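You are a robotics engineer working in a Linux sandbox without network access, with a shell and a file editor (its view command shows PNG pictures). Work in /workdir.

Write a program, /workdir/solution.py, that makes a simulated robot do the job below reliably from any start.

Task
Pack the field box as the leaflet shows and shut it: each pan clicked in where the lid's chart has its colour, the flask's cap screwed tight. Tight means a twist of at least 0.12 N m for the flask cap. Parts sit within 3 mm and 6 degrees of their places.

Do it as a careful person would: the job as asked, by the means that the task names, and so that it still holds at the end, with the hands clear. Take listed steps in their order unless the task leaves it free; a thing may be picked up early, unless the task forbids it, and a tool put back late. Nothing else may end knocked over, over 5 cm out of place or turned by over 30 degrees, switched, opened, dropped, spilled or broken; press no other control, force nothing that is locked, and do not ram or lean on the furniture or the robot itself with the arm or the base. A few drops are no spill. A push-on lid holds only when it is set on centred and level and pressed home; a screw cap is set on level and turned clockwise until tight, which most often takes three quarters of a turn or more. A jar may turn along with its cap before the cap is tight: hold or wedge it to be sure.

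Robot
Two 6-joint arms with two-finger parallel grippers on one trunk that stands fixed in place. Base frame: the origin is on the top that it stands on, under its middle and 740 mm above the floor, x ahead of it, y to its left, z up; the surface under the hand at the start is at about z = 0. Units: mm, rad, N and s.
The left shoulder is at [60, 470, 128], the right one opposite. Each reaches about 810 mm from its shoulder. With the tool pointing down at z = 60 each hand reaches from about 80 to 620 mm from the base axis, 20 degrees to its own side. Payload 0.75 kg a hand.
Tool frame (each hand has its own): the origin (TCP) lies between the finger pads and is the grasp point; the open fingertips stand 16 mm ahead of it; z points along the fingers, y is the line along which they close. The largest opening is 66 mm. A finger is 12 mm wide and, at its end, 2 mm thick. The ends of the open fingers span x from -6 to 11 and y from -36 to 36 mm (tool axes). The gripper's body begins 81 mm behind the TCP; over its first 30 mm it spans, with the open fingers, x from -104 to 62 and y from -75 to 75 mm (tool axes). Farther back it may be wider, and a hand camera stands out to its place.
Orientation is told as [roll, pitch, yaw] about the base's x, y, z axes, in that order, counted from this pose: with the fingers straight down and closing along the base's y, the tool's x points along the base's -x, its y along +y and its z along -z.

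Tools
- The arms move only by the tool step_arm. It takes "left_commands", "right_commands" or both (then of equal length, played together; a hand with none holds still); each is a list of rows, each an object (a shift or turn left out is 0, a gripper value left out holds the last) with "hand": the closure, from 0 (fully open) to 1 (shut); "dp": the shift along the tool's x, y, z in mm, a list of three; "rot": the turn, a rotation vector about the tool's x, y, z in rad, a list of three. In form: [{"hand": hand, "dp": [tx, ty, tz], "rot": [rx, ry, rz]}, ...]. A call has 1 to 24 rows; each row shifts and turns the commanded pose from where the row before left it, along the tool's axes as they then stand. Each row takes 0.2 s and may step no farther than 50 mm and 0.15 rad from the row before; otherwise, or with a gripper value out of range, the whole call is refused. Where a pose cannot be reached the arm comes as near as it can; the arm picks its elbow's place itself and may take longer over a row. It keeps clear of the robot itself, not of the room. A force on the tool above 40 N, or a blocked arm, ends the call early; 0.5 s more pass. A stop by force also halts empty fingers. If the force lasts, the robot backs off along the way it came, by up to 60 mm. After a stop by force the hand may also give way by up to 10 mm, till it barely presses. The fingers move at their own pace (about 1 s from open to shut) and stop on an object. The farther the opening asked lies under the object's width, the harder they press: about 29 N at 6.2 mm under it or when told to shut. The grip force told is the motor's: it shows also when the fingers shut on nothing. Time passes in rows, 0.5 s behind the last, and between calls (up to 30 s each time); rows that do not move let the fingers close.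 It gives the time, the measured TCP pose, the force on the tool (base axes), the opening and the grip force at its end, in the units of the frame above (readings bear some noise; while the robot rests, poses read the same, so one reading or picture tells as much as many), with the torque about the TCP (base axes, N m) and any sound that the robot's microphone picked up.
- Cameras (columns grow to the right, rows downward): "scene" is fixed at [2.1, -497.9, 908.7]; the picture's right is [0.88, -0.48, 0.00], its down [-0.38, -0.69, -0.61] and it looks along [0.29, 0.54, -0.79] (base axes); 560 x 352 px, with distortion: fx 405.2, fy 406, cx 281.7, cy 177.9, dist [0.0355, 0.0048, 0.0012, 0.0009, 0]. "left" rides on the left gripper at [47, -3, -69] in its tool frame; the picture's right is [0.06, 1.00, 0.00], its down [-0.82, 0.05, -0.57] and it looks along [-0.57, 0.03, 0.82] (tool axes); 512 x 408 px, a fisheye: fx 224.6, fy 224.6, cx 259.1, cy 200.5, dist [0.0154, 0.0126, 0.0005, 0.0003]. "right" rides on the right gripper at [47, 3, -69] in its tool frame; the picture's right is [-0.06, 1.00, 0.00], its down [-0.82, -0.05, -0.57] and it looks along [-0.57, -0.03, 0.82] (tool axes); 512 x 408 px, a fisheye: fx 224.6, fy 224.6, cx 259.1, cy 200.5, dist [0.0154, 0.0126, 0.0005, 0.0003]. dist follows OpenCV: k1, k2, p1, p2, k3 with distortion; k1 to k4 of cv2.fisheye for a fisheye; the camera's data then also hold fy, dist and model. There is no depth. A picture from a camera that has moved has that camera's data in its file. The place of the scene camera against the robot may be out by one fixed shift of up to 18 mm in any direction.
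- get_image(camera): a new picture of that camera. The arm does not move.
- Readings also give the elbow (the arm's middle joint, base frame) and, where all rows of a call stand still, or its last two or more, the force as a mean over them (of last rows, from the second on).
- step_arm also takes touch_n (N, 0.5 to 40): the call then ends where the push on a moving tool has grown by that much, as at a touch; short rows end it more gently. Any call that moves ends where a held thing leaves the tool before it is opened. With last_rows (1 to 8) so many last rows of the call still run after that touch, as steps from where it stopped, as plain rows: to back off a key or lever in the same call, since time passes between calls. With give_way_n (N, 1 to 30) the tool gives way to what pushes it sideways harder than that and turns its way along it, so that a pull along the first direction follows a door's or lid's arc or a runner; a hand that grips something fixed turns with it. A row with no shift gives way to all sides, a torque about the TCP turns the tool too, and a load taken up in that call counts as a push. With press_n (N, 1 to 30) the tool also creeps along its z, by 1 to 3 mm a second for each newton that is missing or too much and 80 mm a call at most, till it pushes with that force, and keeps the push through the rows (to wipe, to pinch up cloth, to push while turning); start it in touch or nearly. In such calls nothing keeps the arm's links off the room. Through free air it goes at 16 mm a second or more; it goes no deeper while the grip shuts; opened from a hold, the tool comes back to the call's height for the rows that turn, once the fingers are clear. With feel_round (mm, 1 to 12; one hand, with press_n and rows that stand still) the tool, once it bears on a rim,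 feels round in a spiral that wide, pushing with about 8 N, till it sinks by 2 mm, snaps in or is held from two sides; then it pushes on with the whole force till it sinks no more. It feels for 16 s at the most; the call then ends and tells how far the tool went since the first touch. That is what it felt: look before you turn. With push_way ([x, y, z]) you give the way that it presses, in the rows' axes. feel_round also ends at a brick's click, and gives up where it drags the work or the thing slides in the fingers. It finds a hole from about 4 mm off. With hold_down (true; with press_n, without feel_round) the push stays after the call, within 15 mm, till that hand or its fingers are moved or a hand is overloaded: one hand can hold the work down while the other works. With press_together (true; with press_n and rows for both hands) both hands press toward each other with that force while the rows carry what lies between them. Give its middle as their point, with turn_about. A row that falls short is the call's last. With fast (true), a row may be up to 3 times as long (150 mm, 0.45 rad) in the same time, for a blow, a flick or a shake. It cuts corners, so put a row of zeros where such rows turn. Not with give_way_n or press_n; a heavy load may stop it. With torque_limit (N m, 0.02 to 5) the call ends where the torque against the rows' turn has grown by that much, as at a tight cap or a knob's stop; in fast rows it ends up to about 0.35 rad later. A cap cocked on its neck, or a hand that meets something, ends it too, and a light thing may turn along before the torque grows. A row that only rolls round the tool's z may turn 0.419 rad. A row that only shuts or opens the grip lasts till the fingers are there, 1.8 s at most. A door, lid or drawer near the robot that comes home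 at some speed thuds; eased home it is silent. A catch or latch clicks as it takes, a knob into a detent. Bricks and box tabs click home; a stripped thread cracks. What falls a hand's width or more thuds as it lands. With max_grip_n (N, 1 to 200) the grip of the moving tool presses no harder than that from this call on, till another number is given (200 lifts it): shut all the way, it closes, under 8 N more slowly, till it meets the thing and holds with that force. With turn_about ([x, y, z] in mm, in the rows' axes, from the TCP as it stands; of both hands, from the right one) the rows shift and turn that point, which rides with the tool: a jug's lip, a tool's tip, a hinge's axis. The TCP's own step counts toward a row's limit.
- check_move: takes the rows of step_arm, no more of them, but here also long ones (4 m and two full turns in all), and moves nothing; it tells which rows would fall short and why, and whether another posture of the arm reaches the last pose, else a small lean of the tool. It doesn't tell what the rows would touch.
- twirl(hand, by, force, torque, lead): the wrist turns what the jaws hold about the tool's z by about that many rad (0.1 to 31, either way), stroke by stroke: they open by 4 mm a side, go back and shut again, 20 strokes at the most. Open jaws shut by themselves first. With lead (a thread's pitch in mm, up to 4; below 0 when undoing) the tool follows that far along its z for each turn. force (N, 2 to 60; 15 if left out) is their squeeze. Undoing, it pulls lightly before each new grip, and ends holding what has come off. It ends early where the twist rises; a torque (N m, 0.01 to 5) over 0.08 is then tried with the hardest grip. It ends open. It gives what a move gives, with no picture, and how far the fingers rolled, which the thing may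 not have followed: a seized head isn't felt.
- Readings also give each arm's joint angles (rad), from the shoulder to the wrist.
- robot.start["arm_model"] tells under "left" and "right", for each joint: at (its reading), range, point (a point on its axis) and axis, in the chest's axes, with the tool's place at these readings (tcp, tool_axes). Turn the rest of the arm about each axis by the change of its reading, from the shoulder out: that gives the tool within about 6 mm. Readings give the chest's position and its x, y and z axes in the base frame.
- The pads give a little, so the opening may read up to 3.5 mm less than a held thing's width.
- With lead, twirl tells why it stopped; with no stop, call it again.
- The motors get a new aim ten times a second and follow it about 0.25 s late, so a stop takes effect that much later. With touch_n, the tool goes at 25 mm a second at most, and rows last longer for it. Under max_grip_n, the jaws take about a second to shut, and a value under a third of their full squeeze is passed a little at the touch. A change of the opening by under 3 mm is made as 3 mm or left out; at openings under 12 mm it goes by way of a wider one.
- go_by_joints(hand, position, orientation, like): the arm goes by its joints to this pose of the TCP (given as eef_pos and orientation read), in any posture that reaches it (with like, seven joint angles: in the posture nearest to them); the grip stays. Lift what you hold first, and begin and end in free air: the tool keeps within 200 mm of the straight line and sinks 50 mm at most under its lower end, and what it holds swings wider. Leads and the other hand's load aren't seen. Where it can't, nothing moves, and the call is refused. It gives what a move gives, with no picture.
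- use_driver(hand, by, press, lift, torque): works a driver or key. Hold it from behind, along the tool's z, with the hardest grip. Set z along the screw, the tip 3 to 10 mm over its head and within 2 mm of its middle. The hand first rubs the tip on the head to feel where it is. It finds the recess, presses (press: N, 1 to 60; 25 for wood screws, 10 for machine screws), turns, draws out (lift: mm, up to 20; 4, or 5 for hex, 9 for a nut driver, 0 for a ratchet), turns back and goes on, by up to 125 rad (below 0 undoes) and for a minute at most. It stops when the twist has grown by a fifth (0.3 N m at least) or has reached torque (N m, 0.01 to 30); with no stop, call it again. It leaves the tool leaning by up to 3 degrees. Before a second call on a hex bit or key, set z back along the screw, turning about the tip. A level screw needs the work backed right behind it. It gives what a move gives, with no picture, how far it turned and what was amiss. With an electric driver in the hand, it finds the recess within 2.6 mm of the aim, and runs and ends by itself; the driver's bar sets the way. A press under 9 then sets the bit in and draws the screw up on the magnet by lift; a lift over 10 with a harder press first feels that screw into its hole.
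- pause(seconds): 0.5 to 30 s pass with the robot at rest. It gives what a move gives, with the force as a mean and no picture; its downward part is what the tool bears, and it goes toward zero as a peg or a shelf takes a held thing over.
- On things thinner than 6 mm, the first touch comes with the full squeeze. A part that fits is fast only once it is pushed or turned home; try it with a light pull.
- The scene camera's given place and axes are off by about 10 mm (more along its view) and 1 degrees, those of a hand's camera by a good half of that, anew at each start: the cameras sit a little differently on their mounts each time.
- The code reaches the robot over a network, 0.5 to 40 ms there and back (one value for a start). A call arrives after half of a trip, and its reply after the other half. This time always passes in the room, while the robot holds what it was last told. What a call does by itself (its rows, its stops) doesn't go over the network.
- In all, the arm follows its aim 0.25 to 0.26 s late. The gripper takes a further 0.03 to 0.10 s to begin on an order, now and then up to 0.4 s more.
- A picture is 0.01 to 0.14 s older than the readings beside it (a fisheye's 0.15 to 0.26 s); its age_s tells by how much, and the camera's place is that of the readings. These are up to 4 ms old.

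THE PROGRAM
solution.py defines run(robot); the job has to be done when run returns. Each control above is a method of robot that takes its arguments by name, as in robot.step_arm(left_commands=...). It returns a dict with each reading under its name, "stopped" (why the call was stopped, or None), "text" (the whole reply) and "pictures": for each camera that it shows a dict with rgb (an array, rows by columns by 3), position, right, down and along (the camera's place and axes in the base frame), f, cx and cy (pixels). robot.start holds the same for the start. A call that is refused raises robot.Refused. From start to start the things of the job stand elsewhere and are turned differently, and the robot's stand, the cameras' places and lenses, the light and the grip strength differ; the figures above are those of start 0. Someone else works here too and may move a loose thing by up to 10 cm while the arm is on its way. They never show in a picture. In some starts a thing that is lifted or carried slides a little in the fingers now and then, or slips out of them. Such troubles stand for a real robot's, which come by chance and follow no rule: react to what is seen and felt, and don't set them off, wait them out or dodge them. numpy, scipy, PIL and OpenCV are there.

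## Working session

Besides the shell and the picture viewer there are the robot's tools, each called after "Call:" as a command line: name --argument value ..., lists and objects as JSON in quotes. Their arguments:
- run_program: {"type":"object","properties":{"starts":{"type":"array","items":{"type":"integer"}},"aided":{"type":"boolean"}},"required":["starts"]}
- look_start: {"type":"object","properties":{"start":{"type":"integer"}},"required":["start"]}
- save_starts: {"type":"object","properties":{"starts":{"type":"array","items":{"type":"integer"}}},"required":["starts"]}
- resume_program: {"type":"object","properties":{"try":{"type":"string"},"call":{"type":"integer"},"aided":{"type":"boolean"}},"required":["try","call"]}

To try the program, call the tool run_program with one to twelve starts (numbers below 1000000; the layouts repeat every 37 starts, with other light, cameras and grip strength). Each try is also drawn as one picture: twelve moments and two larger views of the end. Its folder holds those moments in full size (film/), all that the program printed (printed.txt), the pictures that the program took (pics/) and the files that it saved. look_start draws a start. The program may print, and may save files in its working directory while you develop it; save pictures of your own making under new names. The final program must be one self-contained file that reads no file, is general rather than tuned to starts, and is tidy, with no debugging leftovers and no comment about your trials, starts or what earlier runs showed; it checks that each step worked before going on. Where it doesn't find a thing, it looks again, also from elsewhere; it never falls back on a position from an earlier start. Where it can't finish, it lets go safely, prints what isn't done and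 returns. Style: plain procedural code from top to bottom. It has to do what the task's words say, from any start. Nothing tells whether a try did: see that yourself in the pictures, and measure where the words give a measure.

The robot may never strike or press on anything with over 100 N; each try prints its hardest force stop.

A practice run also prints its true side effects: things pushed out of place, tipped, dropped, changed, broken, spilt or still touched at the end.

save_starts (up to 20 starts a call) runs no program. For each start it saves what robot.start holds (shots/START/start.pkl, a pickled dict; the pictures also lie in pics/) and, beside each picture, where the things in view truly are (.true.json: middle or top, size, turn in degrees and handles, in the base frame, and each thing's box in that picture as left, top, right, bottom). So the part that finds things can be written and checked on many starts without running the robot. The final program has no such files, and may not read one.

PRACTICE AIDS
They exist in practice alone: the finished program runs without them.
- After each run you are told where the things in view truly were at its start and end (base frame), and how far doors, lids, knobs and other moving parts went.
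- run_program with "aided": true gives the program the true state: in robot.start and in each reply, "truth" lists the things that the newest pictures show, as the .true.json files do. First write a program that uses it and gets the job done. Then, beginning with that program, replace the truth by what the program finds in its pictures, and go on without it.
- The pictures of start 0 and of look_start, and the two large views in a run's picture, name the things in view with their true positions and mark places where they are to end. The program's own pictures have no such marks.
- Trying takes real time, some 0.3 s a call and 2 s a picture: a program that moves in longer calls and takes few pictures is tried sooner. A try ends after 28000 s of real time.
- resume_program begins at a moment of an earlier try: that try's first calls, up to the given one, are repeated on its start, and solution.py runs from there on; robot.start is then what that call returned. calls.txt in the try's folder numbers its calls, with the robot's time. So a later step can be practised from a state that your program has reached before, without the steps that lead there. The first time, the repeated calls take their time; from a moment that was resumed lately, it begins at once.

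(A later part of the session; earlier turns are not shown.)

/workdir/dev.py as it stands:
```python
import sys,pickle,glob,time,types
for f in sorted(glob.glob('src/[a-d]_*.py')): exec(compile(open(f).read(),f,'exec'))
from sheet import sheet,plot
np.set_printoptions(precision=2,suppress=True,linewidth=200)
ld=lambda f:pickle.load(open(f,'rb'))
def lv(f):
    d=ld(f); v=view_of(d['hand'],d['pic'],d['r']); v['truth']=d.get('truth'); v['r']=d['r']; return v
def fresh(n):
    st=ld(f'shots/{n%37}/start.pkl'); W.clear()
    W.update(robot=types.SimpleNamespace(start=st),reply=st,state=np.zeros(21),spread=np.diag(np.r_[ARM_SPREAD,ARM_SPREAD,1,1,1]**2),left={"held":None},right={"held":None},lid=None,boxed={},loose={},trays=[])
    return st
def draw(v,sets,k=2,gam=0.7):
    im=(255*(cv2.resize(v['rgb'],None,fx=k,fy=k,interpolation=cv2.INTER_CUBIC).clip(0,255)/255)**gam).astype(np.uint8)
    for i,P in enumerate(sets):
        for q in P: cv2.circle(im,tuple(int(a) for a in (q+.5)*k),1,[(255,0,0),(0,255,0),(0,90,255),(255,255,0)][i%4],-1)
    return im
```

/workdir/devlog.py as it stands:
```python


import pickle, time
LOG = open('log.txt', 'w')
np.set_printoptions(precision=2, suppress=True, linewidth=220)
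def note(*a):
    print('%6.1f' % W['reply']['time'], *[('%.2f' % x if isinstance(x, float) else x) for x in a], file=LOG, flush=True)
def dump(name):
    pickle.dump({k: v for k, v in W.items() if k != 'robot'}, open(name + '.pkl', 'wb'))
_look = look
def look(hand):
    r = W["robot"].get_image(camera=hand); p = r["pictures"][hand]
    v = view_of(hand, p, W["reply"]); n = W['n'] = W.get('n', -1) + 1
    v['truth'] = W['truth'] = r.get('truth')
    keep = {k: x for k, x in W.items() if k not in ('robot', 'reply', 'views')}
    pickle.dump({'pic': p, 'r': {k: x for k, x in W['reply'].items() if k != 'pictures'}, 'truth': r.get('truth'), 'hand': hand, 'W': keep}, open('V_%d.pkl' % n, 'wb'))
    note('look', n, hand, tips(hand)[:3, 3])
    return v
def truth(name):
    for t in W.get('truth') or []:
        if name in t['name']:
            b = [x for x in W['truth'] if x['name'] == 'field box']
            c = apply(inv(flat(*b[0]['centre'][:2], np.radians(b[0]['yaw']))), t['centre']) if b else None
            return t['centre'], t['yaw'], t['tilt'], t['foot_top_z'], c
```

```bash
cd /workdir; wc -l src/*.py exp1.py devlog.py dev.py; cat src/a_math.py
```

```text
  293 src/a_math.py
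  135 src/a_parts.py
  319 src/b_vision.py
  170 src/c_plan.py
   98 src/d_motion.py
   70 exp1.py
   24 devlog.py
   16 dev.py
 1125 total
"""Pack the field box as its leaflet shows and shut it.

Lengths are in mm and angles in rad. A pose is a 4x4 matrix. The box's frame has
its origin on the table under the box's middle, x to the right as seen from the
front and y toward the hinge. A part's frame has its origin under the part's
middle and x along its length.
"""
import itertools

import cv2
import numpy as np
from scipy.ndimage import gaussian_filter1d, map_coordinates
from scipy.optimize import linear_sum_assignment
from scipy.spatial.transform import Rotation

inv = np.linalg.inv
norm = np.linalg.norm
PI = np.pi
HANDS = ("left", "right")

# Everything that the program learns while it runs.
W = {}


class Trouble(Exception):
    """A step did not work."""


# ---------------------------------------------------------------- geometry

def rot_x(a):
    c, s = np.cos(a), np.sin(a)
    return np.array([[1, 0, 0], [0, c, -s], [0, s, c]])


def rot_y(a):
    c, s = np.cos(a), np.sin(a)
    return np.array([[c, 0, s], [0, 1, 0], [-s, 0, c]])


def rot_z(a):
    c, s = np.cos(a), np.sin(a)
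    return np.array([[c, -s, 0], [s, c, 0], [0, 0, 1]])


def pose(R=None, t=(0, 0, 0)):
    T = np.eye(4)
    if R is not None:
        T[:3, :3] = R
    T[:3, 3] = t
    return T


def flat(x, y, yaw, z=0.0):
    return pose(rot_z(yaw), (x, y, z))


def turn_of(R):
    return Rotation.from_matrix(R).as_rotvec()


def turned(v):
    return cv2.Rodrigues(np.asarray(v, float))[0]


def from_vector(x):
    return pose(turned(x[3:6]), x[:3])


def to_vector(T):
    return np.r_[T[:3, 3], turn_of(T[:3, :3])]


def apply(T, points):
    return np.asarray(points, float) @ T[:3, :3].T + T[:3, 3]


def shifted(T, d):
    return pose(T[:3, :3], T[:3, 3] + d)


def raised(T, dz):
    return shifted(T, np.array([0, 0, dz]))


def yaw_of(T):
    return np.arctan2(T[1, 0], T[0, 0])


def tilt_of(T):
    return np.arccos(np.clip(abs(T[2, 2]), 0, 1))


def wrap(a, period=2 * PI):
    return (a + period / 2) % period - period / 2


def unit(v):
    return v / (norm(v, axis=-1, keepdims=True) + 1e-12)


def solve(residuals, x, prior, scale, rounds=4):
    """Robust Gauss-Newton fit. `prior` holds the spreads of x about zero.

    Returns x and its information matrix without the prior.
    """
    x = np.array(x, float)
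    prior = np.asarray(prior, float)
    for _ in range(rounds):
        r = residuals(x)
        J = np.stack([(residuals(x + d) - r) / d.sum() for d in np.diag(prior * 1e-4)], 1)
        weight = 1 / (scale ** 2 + r ** 2)
        info = J.T @ (J * weight[:, None])
        x -= np.linalg.solve(info + np.diag(prior ** -2), J.T @ (r * weight) + x / prior ** 2)
    return x, info


# -------------------------------------------------------------- kinematics

SHOULDER = {"left": np.array([60, 470, 127.9]), "right": np.array([60, -470, 127.9])}
DOWN = np.diag([-1.0, 1, -1])
UPPER_ARM, CRANK = np.hypot(59.55, 300), np.arctan2(59.55, 300)
FOREARM, WRIST_TO_TCP, TCP_TO_TIP = 300.0, 199.7, 16.0
TIP = pose(t=(0, 0, TCP_TO_TIP))
JOINT_LOW = np.array([-2.9, -1.7, 0.36, -2.6, 0.25, -2.9])
JOINT_HIGH = np.array([2.9, 1.18, 3.0, 2.6, 2.1, 2.9])


def arm_points(shoulder, q):
    """The elbow, the wrist and the pose of the fingertips' middle."""
    R = rot_z(q[0]) @ rot_y(q[1])
    elbow = shoulder + R @ [59.55, 0, 300]
    R = R @ rot_y(q[2])
    wrist = elbow + R[:, 2] * FOREARM
    R = R @ rot_z(q[3]) @ rot_y(q[4]) @ rot_z(q[5])
    return elbow, wrist, pose(R, wrist + R[:, 2] * (WRIST_TO_TCP + TCP_TO_TIP))


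def forward(shoulder, q):
    return arm_points(shoulder, q)[2]


def backward(shoulder, T):
    """The joint angles, elbow up, that put the fingertips at T."""
    w = T[:3, 3] - (WRIST_TO_TCP + TCP_TO_TIP) * T[:3, 2] - shoulder
    swing = np.arctan2(w[1], w[0])
    cosine = (w @ w - UPPER_ARM ** 2 - FOREARM ** 2) / (2 * UPPER_ARM * FOREARM)
    bend = np.arccos(np.clip(cosine, -1, 1))
    lean = np.arctan2(np.hypot(w[0], w[1]), w[2]) - np.arctan2(
        FOREARM * np.sin(bend), UPPER_ARM + FOREARM * np.cos(bend))
    M = (rot_z(swing) @ rot_y(lean + bend)).T @ T[:3, :3]
    return np.array([swing, lean - CRANK, bend + CRANK, np.arctan2(M[1, 2], M[0, 2]),
                     np.arccos(np.clip(M[2, 2], -1, 1)), np.arctan2(M[2, 1], -M[2, 0])])


def read_pose(hand, reply):
    R = Rotation.from_euler("xyz", reply[hand + "_orientation"]).as_matrix() @ DOWN
    return pose(R, reply[hand + "_eef_pos"]) @ TIP


def read_joints(hand, reply):
    return backward(SHOULDER[hand], read_pose(hand, reply))


# W["state"] holds what the pictures have taught: for each arm its true joint angles
# minus their readings and the shift of its shoulder, then the box's x, y and yaw.
ARM_SPREAD = [0.025, 0.02, 0.025, 0.05, 0.04, 0.05, 6, 6, 2]


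def offsets(hand, state=None):
    return (W["state"] if state is None else state)[9 * HANDS.index(hand):][:6]


def shoulder_of(hand, state=None):
    return SHOULDER[hand] + (W["state"] if state is None else state)[9 * HANDS.index(hand) + 6:][:3]


def box_pose(state=None):
    return flat(*(W["state"] if state is None else state)[18:])


def pose_at(hand, q):
    return forward(shoulder_of(hand), q)


def joints_for(hand, T):
    return backward(shoulder_of(hand), T)


def joints(hand):
    return read_joints(hand, W["reply"]) + offsets(hand)


def tips(hand):
    return pose_at(hand, joints(hand))


# ----------------------------------------------------------------- cameras

def project(lens, points):
    """Pixels of points given in a fisheye camera's frame."""
    k = lens["dist"]
    x, y, z = points[..., 0], points[..., 1], points[..., 2]
    r = np.hypot(x, y) + 1e-9
    a = np.arctan2(r, z)
    s = a * a
    gain = a * (1 + s * (k[0] + s * (k[1] + s * (k[2] + s * k[3])))) / r
    return np.stack([lens["cx"] + lens["f"] * gain * x, lens["cy"] + lens["fy"] * gain * y], -1)


def sample(image, pixels):
    """Bilinear samples of a float image at an array of pixels."""
    at = [pixels[..., 1], pixels[..., 0]]
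    if image.ndim == 2:
        return map_coordinates(image, at, order=1, mode="nearest")
    return np.stack([sample(image[..., c], pixels) for c in range(image.shape[2])], -1)


def along(a, b, count):
    """Marks spread over a line. A mark is a point and the line's direction there."""
    a, b = np.array(a, float), np.array(b, float)
    points = a + (b - a) * ((np.arange(count) + 0.5) / count)[:, None]
    return np.c_[points, np.tile(unit(b - a), (count, 1))]


def outline(x0, x1, y0, y1, z, spacing, corner=2.0):
    """Marks on a level rectangle, anticlockwise."""
    marks = []
    corners = np.array([[x0, y0, z], [x1, y0, z], [x1, y1, z], [x0, y1, z]], float)
    for a, b in zip(corners, np.roll(corners, -1, 0)):
        inset = corner * unit(b - a)
        marks.append(along(a + inset, b - inset, max(2, int(norm(b - a) / spacing))))
    return np.vstack(marks)


def ring(x, y, z, radius, count):
    """Marks on a level circle, anticlockwise."""
    a = np.arange(count) * 2 * PI / count
    return np.c_[x + radius * np.cos(a), y + radius * np.sin(a), 0 * a + z, -np.sin(a), np.cos(a), 0 * a]


def silhouette(points, eye, spacing=3.0):
    """Marks on the outline that a convex body shows to the eye, anticlockwise."""
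    axis = unit(points.mean(0) - eye)
    right = unit(np.cross(axis, np.eye(3)[abs(axis).argmin()]))
    seen = (points - eye) @ np.c_[right, np.cross(axis, right), axis]
    hull = points[cv2.convexHull((seen[:, :2] / seen[:, 2:]).astype(np.float32),
                                 clockwise=True, returnPoints=False)[:, 0]]
    sides = np.roll(hull, -1, 0) - hull
    ends = np.cumsum(norm(sides, axis=1))
    way = np.arange(spacing / 2, ends[-1], spacing)
    k = np.searchsorted(ends, way)
    return np.c_[hull[k] + sides[k] - unit(sides[k]) * (ends[k] - way)[:, None], unit(sides[k])]


def moved(T, marks):
    return np.c_[apply(T, marks[:, :3]), marks[:, 3:] @ T[:3, :3].T]


def line_pixels(lens, marks):
    """Pixels of marks given in the camera's frame, and the normals to their right."""
    pixels = project(lens, marks[:, :3])
    d = unit(project(lens, marks[:, :3] + 0.3 * marks[:, 3:]) - pixels)
    return pixels, np.c_[-d[:, 1], d[:, 0]]


def line_errors(lens, marks, found):
    pixels, normals = line_pixels(lens, marks)
    return ((found - pixels) * normals).sum(1)


def trace(lens, image, marks, reach, ridge=False):
    """Looks up to `reach` mm to either side of each mark for a bright ridge or a rising edge.

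    Returns the pixels found and their contrast.
    """
    pixels, normals = line_pixels(lens, marks)
    scale = lens["f"] / norm(marks[:, :3], axis=1, keepdims=True)
    across, lengthwise = normals * scale, normals[:, ::-1] * [1, -1] * scale
    steps = np.arange(-reach - 4, reach + 4.01, 0.2)
    line = pixels[:, None] + steps[None, :, None] * across[:, None]
    profile = np.mean([sample(image, line + s * lengthwise[:, None]) for s in (-2, -1, 0, 1, 2)], 0)
    sigma = 5 * max(1.1 if ridge else 0.4, 1 / np.median(scale))
    if ridge:
        response = -gaussian_filter1d(profile - profile.mean(1, keepdims=True), sigma, order=2) * sigma ** 2
    else:
        response = gaussian_filter1d(profile, sigma, order=1) * sigma
    before, middle, after = response[:, :-2], response[:, 1:-1], response[:, 2:]
    peak = (middle >= before) & (middle > after) & (abs(steps[1:-1]) <= reach)
    k = np.where(peak, middle, -np.inf).argmax(1)
    a, b, c = (r[np.arange(len(k)), k] for r in (before, middle, after))
    offset = steps[k + 1] + 0.1 * np.clip((a - c) / (a - 2 * b + c - 1e-9), -1, 1)
    return pixels + offset[:, None] * across, np.where(peak.any(1), b, 0)
```

```bash
cd /workdir; cat src/a_parts.py; cat exp1.py; cat devlog.py; cat dev.py
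```

```text
# -------------------------------------------------------------- the things

def grid(x0, x1, y0, y1, z0=0, z1=0, spacing=1.0):
    """Points that fill a block."""
    axes = [np.linspace(a, b, int(np.ceil((b - a) / spacing)) + 1) for a, b in ((x0, x1), (y0, y1), (z0, z1))]
    return np.stack(np.meshgrid(*axes), -1).reshape(-1, 3)


def rounded_block(length, width, height, radius):
    ball = unit(grid(-1, 1, -1, 1, -1, 1, 0.7)) * radius
    corners = np.array(list(itertools.product((-1, 1), repeat=3))) * (np.array([length, width, height]) / 2 - radius)
    return (corners[:, None] + ball).reshape(-1, 3) + [0, 0, height / 2]


def rod(sections, z):
    """A round body along x, from (x, radius) sections."""
    return np.vstack([ring(0, 0, x, radius, 24)[:, [2, 0, 1]] + [0, 0, z] for x, radius in sections])


def blob(length, width, x=0.0, gap=2.0):
    """A pattern: points inside a rectangle, and points round it."""
    around = grid(-length / 2 - gap - 5, length / 2 + gap + 5, -width / 2 - gap - 5, width / 2 + gap + 5)
    around = around[(abs(around[:, :2]) > [length / 2 + gap, width / 2 + gap]).any(1)]
    return grid(1 - length / 2, length / 2 - 1, 1 - width / 2, width / 2 - 1) + [x, 0, 0], around + [x, 0, 0]


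def lines(marks):
    """A pattern of thin lines."""
    return np.vstack([marks[:, :3] + k * marks[:, 3:] for k in range(-4, 5)]), np.zeros((0, 3))


def rib_marks():
    """The middle lines of the ribs round the box's sockets."""
    marks = []
    edges = np.array([-113.87, -87.8, -60.8, -33.8, -6.8, 19.27])
    for near, far in ((20.56, 55.65), (-29.8, 5.34)):
        marks += [along((x, near + 3, 7), (x, far - 3, 7), 4) for x in edges]
        marks += [along((a + 3, y, 7), (b - 3, y, 7), 3) for a, b in zip(edges, edges[1:]) for y in (near, far)]
    for socket in ((41.8, 68.1, -15.4, 63.5, 8.5), (83, 123.3, -30.5, 1.8, 8.5),
                   (61.8, 106, -67.3, -45.4, 8.3), (80, 126.8, 16.8, 63.6, 11)):
        marks.append(outline(*socket, 8, 3))
    return np.vstack(marks)


RIBS = rib_marks()
WELLS = np.vstack([outline(-67.2, 67.2, -25.2, 25.2, 11, 6, 3)]
                  + [along((x, -22, 11), (x, 22, 11), 8) for x in (-22.7, 22.7)])
FLOOR, TRAY_FLOOR, LID_OPEN = 3.5, 4.0, np.radians(108)
TRAY_HALF = np.array([134, 124])
PAN_SOCKETS = [flat(-101.3 + 27 * i, y, PI / 2, FLOOR) for y in (38.1, -12.2) for i in range(5)]
CHART = np.array([[-90 + 44.5 * i, y, 25] for y in (-100, -48) for i in range(5)])

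# A colour is a hue in degrees with the ranges of its saturation and of its brightness against white.
BLACK = (None, (0, 0.17), (0, 0.52))
PAINTS = {"lemon": (55, (0.3, 1), (0.7, 9)), "tangerine": (20, (0.45, 1), (0.88, 9)),
          "vermilion": (0, (0.46, 1), (0.6, 9)), "opera": (-30, (0.25, 1), (0.6, 9)),
          "mauve": (-89, (0.28, 1), (0.3, 9)), "azure": (-132, (0.35, 1), (0.4, 9)),
          "lagoon": (-177, (0.42, 1), (0.4, 9)), "leaf green": (116, (0.33, 1), (0.3, 9)),
          "earth brown": (19, (0.25, 1), (0.25, 0.88)), "black": BLACK}
TRAY_RIM = (-135, (0.15, 1), (0.15, 1.1))

# size: length, width, height.  turns: in how many ways round it is the same.
# colour, pattern, level: what it is searched by, and at what height.
# shapes: convex bodies of that colour, whose outlines are fitted.
# grips: (axis along which the fingers close, place along x, opening, cost).
# hold: the height of the fingertips above its bottom.  squeeze: the grip force.
# seat: its place in the box.  entry: how far above its seat it meets the box.
PARTS = {name + " pan": dict(
    size=(32, 22, 13), turns=2, colour=colour, pattern=blob(29, 19), level=13,
    shapes=[grid(-14.5, 14.5, -9.5, 9.5, 13, 13, 99)], grips=[(0, 0, 32, 0), (1, 0, 22, 3)],
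    hold=6.0, squeeze=200, seat=None, entry=3.5) for name, colour in PAINTS.items()}
PANS = list(PARTS)
PARTS.update({
    "flask": dict(
        size=(42, 42, 27), turns=4, colour=(-152, (0.25, 0.6), (0.2, 9)), pattern=blob(42, 42, gap=5), level=13,
        shapes=[rounded_block(42, 42, 15, 2)], grips=[(0, 0, 42, 0), (1, 0, 42, 0)],
        hold=7.5, squeeze=200, seat=flat(103.4, 40.2, 0, FLOOR), entry=7.5),
    "cap": dict(
        size=(35, 35, 12), turns=12, colour=BLACK, pattern=blob(30, 30, gap=6), level=8,
        shapes=[np.vstack([ring(0, 0, z, 17.4, 48)[:, :3] for z in (0, 12)])], grips=[(0, 0, 35, 0)],
        hold=4.0, squeeze=200, seat=flat(103.4, 40.2, 0, FLOOR + 21), entry=6.0),
    "sponge": dict(
        size=(36, 28, 22), turns=2, colour=(45, (0.3, 1), (0.3, 9)), pattern=blob(36, 28, gap=6), level=13,
        shapes=[rounded_block(36, 28, 22, 3)], grips=[(0, 0, 36, 0), (1, 0, 28, 0)],
        hold=9.0, squeeze=8, seat=flat(103.15, -14.35, 0, FLOOR), entry=5.0),
    "tube": dict(
        size=(72, 22, 16), turns=1, colour=(None, (0, 0.6), (0, 0.55)), level=11,
        pattern=(np.vstack([grid(26, 35, -4, 4), grid(5, 12, -6, 6)]),
                 np.vstack([grid(-26, 1, -7, 7), grid(15, 22, -5, 5), grid(24, 38, 9, 12), grid(24, 38, -12, -9)])),
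        shapes=[rod([(25, 5.5), (36, 5.5)], 8)], grips=[(1, -3, 18, 0)],
        hold=4.5, squeeze=12, seat=flat(54.95, 24.05, PI / 2, FLOOR), entry=5.0),
    "brush": dict(
        size=(135, 11, 11), turns=1, colour=(1, (0.35, 1), (0.2, 9)), pattern=blob(104, 10, -15.5), level=14,
        shapes=[rod([(-67.5, 5.3), (36, 5.0)], 5.5)], grips=[(1, 0, 11, 0), (1, -50, 11, 1), (1, 12, 11, 0.3)],
        hold=1.5, squeeze=200, seat=flat(-46.5, -54.5, 0, 9.7), entry=6.0, rests=8.5),
    "eraser": dict(
        size=(40, 18, 16), turns=2, colour=(4, (0.18, 0.45), (0.4, 9)), pattern=blob(40, 18, gap=5), level=10,
        shapes=[rounded_block(40, 18, 16, 1.5)], grips=[(0, 0, 40, 0), (1, 0, 18, 0)],
        hold=7.0, squeeze=15, seat=flat(83.9, -56.35, 0, FLOOR), entry=5.0),
    "insert": dict(
        size=(162, 52, 11), turns=2, colour=None, pattern=lines(WELLS), level=11,
        shapes=[], grips=[(1, 0, 52, 0), (1, 22, 52, 0.5), (1, -22, 52, 0.5)],
        hold=3.0, squeeze=200, seat=flat(-47.3, 12.55, 0, FLOOR + 13.5), entry=14.0),
})


def solid(name, T, x0, x1, y0, y1, z0, z1):
    low, high = np.array([x0, y0, z0], float), np.array([x1, y1, z1], float)
    return name, T @ pose(t=(low + high) / 2), (high - low) / 2


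def part_solids(name, T, grown=0.0):
    x, y, z = np.array(PARTS[name]["size"]) / [2, 2, 1] + grown
    if name == "flask":
        return [solid(name, T, -x, x, -y, y, 0, z - 12), solid(name, T, -14, 14, -14, 14, 0, z)]
    return [solid(name, T, -x, x, -y, y, 0, z)]


def lid_pose(angle):
    """The lid's frame: on the hinge, with y and z as the box has them when it is shut."""
    return box_pose() @ pose(rot_x(-angle), (0, 74, 13))


def lid_solids():
    T = lid_pose(W["lid"])
    return [solid("lid", T, *block) for block in (
        (-133, 133, -147, 0, 24, 28), (-133, 133, -148, -143, 0, 28), (-133, 133, -4, 0, 0, 28),
        (-134, -130, -147, 0, 0, 28), (130, 134, -147, 0, 0, 28), (-20, 20, -155, -147, 2, 14))]


def place_of(name):
    """Where a part was last seen. Parts in the box are kept in the box's frame."""
    return box_pose() @ W["boxed"][name] if name in W["boxed"] else W["loose"].get(name)


def down_at(x, y, z, yaw=0.0):
    return pose(rot_z(yaw) @ DOWN, (x, y, z))

def survey_view(view, names):
    plan = map_of(view, camera_in(view)[:3, 3] + [40, 0, 0], 200, 16)
    for name in names:
        if W['quality'].get(name, 0) < 0.9:
            quality, T = find_part(view, plan, name)
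            if quality > max(0.6, W['quality'].get(name, 0)):
                W['quality'][name] = quality; W['loose'][name] = T

def begin(robot):
    W.update(robot=robot, reply=robot.start, state=np.zeros(21), spread=np.diag(np.r_[ARM_SPREAD, ARM_SPREAD, 30, 30, .15] ** 2),
             lid=None, boxed={}, loose={}, trays=[], failed={}, quality={})
    views = {}
    for h in HANDS: W[h] = {'aim': read_pose(h, robot.start), 'held': None}
    def go(h, *p):
        q = joints(h); command(h, between(h, q, joints_for(h, down_at(*p)), 42), rest=2); return look(h)
    for h, L in (('right', [(210, -290, 215), (370, -290, 215)]), ('left', [(370, 330, 215), (200, 320, 215)])):
        views[h] = [go(h, *p) for p in L]
        find_mount(h, [view_of(h, robot.start['pictures'][h], robot.start)] + views[h])
    v = go('left', 250, 30, 205, -1.1)
    W['state'][18:] = search_box(v, (260, 30), 290, np.radians(np.arange(0, 360, 2.5))); W['lid'] = LID_OPEN
    fit_box(v); note(v['fit'], W['state'][18:])
    W['trays'] = [search_tray(views['left'][1])[1], search_tray(views['right'][0])[1]]
    for v in views['left']: survey_view(v, PANS + ['tube', 'eraser'])
    note({k: (round(q, 2), W['loose'][k][:3, 3]) for k, q in W['quality'].items()})
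    W['seats'] = {n: PARTS[n]['seat'] for n in PARTS}; W['seats'].update(zip(PANS, PAN_SOCKETS))
    b = box_pose()
    travel('left', b @ down_at(-40, 0, 70, PI) if within_reach('left', b @ down_at(-40, 0, 70, PI)) else b @ down_at(-40, 0, 70, 0))
    v = look('left'); fit_box(v); note(v['fit'], W['state'])

def run(robot):
    begin(robot)
    for k, name in enumerate(PANS[:6]):
        opts = [(c + sc, h, G, a, seat) for c, h, G, a, i in pick_options(name, W['loose'][name])[:12] for sc, seat in [seat_cost(name, h, G, a)]]
        c, h, G, a, seat = min(opts, key=lambda o: o[0]); note('=====', name, c, h, to_vector(G))
        set_fingers(h, a + 12, max_grip_n=200)
        travel(h, raised(W['loose'][name] @ G, HOVER))
        v = look(h); T0 = W['loose'][name]
        q, T = find_part(v, map_of(v, T0[:3, 3], 60, 17), name)
        T = min((T @ flat(0, 0, PI * i) for i in range(2)), key=lambda X: abs(wrap(yaw_of(X) - yaw_of(T0))))
        note('seen', q, T[:3, 3], T[:3, 3] - T0[:3, 3], truth(name))
        T = flat(T[0, 3], T[1, 3], yaw_of(T), T[2, 3])
        settle(h, raised(T @ G, 10), 1.5); settle(h, T @ G, 1.2)
        set_fingers(h, 0); note('closed', opening_of(h), W['reply'][h + '_gripper_force'])
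        H = inv(G); H[2, 3] = (inv(tips(h)) @ T)[2, 3]
        W[h]['held'] = (name, H); del W['loose'][name]
        nudge(h, wrap(joints_for(h, raised(tips(h), 25)) - joints(h)))
        travel(h, raised(box_pose() @ seat @ G, 18))
        for height, tol in ((7, 1.0), (5.5, 0.3), (5.5, 0.3)):
            v = look(h); T, share = fit_part(v, name, tips_in(v) @ W[h]['held'][1], [1, 3, 1.5, .03, .02, .03], (3, 2, 1))
            H = inv(tips_in(v)) @ T; W[h]['held'] = (name, H); S = fit_box(v)
            note('hand', share, to_vector(G @ H) * [1, 1, 1, 57.3, 57.3, 57.3], 'box', v['fit'], 'off', to_vector(inv(seat) @ S @ H) * [1, 1, 1, 57.3, 57.3, 57.3], truth(name))
            goal = tips_in(v) @ inv(S) @ seat @ pose(t=[[0, 0, 0], [0, 0, 0], [0, 1.0, 0], [0, 0, 0], [1.5, 0, 0], [0, 0, 0]][k]) @ inv(H)
            settle(h, raised(goal, height), tol, H[:3, 3], 6)
        for z in (3, 1, -0.5, -2, -3.5):
            nudge(h, wrap(joints_for(h, raised(goal, z)) - joints(h)), rest=2)
            note('down', z, to_vector(inv(goal @ H) @ tips(h) @ H)[:3], W['reply'].get(h + '_mean force'), W['reply']['stopped'], [l for l in W['reply']['text'].split('\n') if 'sound' in l.lower() or 'click' in l.lower()])
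        if k == 0: note(W['reply']['text'], list(W['reply']))
        v = look(h); T, share = fit_part(v, name, tips_in(v) @ H, [1, 3, 1.5, .03, .02, .03], (3, 2, 1)); H = inv(tips_in(v)) @ T; S = fit_box(v)
        note('pressed', to_vector(G @ H)[:3], to_vector(inv(seat) @ S @ H) * [1, 1, 1, 57.3, 57.3, 57.3] if S is not None else None, truth(name))
        nudge(h, wrap(joints_for(h, raised(goal, 1)) - joints(h)))
        set_fingers(h, a + 6); W[h]['held'] = None
        nudge(h, wrap(joints_for(h, raised(tips(h), 30)) - joints(h)), rest=2)
        v = look(h); S = fit_box(v); B = tips_in(v) @ inv(S); T, share = fit_part(v, name, B @ seat, [2, 2, 2, .1, .1, .1], (3, 2, 1))
        note('after', share, to_vector(inv(B @ seat) @ T) * [1, 1, 1, 57.3, 57.3, 57.3], truth(name))
        W['boxed'][name] = seat


import pickle, time
LOG = open('log.txt', 'w')
np.set_printoptions(precision=2, suppress=True, linewidth=220)
def note(*a):
    print('%6.1f' % W['reply']['time'], *[('%.2f' % x if isinstance(x, float) else x) for x in a], file=LOG, flush=True)
def dump(name):
    pickle.dump({k: v for k, v in W.items() if k != 'robot'}, open(name + '.pkl', 'wb'))
_look = look
def look(hand):
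    r = W["robot"].get_image(camera=hand); p = r["pictures"][hand]
    v = view_of(hand, p, W["reply"]); n = W['n'] = W.get('n', -1) + 1
    v['truth'] = W['truth'] = r.get('truth')
    keep = {k: x for k, x in W.items() if k not in ('robot', 'reply', 'views')}
    pickle.dump({'pic': p, 'r': {k: x for k, x in W['reply'].items() if k != 'pictures'}, 'truth': r.get('truth'), 'hand': hand, 'W': keep}, open('V_%d.pkl' % n, 'wb'))
    note('look', n, hand, tips(hand)[:3, 3])
    return v
def truth(name):
    for t in W.get('truth') or []:
        if name in t['name']:
            b = [x for x in W['truth'] if x['name'] == 'field box']
            c = apply(inv(flat(*b[0]['centre'][:2], np.radians(b[0]['yaw']))), t['centre']) if b else None
            return t['centre'], t['yaw'], t['tilt'], t['foot_top_z'], c
import sys,pickle,glob,time,types
for f in sorted(glob.glob('src/[a-d]_*.py')): exec(compile(open(f).read(),f,'exec'))
from sheet import sheet,plot
np.set_printoptions(precision=2,suppress=True,linewidth=200)
ld=lambda f:pickle.load(open(f,'rb'))
def lv(f):
    d=ld(f); v=view_of(d['hand'],d['pic'],d['r']); v['truth']=d.get('truth'); v['r']=d['r']; return v
def fresh(n):
    st=ld(f'shots/{n%37}/start.pkl'); W.clear()
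    W.update(robot=types.SimpleNamespace(start=st),reply=st,state=np.zeros(21),spread=np.diag(np.r_[ARM_SPREAD,ARM_SPREAD,1,1,1]**2),left={"held":None},right={"held":None},lid=None,boxed={},loose={},trays=[])
    return st
def draw(v,sets,k=2,gam=0.7):
    im=(255*(cv2.resize(v['rgb'],None,fx=k,fy=k,interpolation=cv2.INTER_CUBIC).clip(0,255)/255)**gam).astype(np.uint8)
    for i,P in enumerate(sets):
        for q in P: cv2.circle(im,tuple(int(a) for a in (q+.5)*k),1,[(255,0,0),(0,255,0),(0,90,255),(255,255,0)][i%4],-1)
    return im
```

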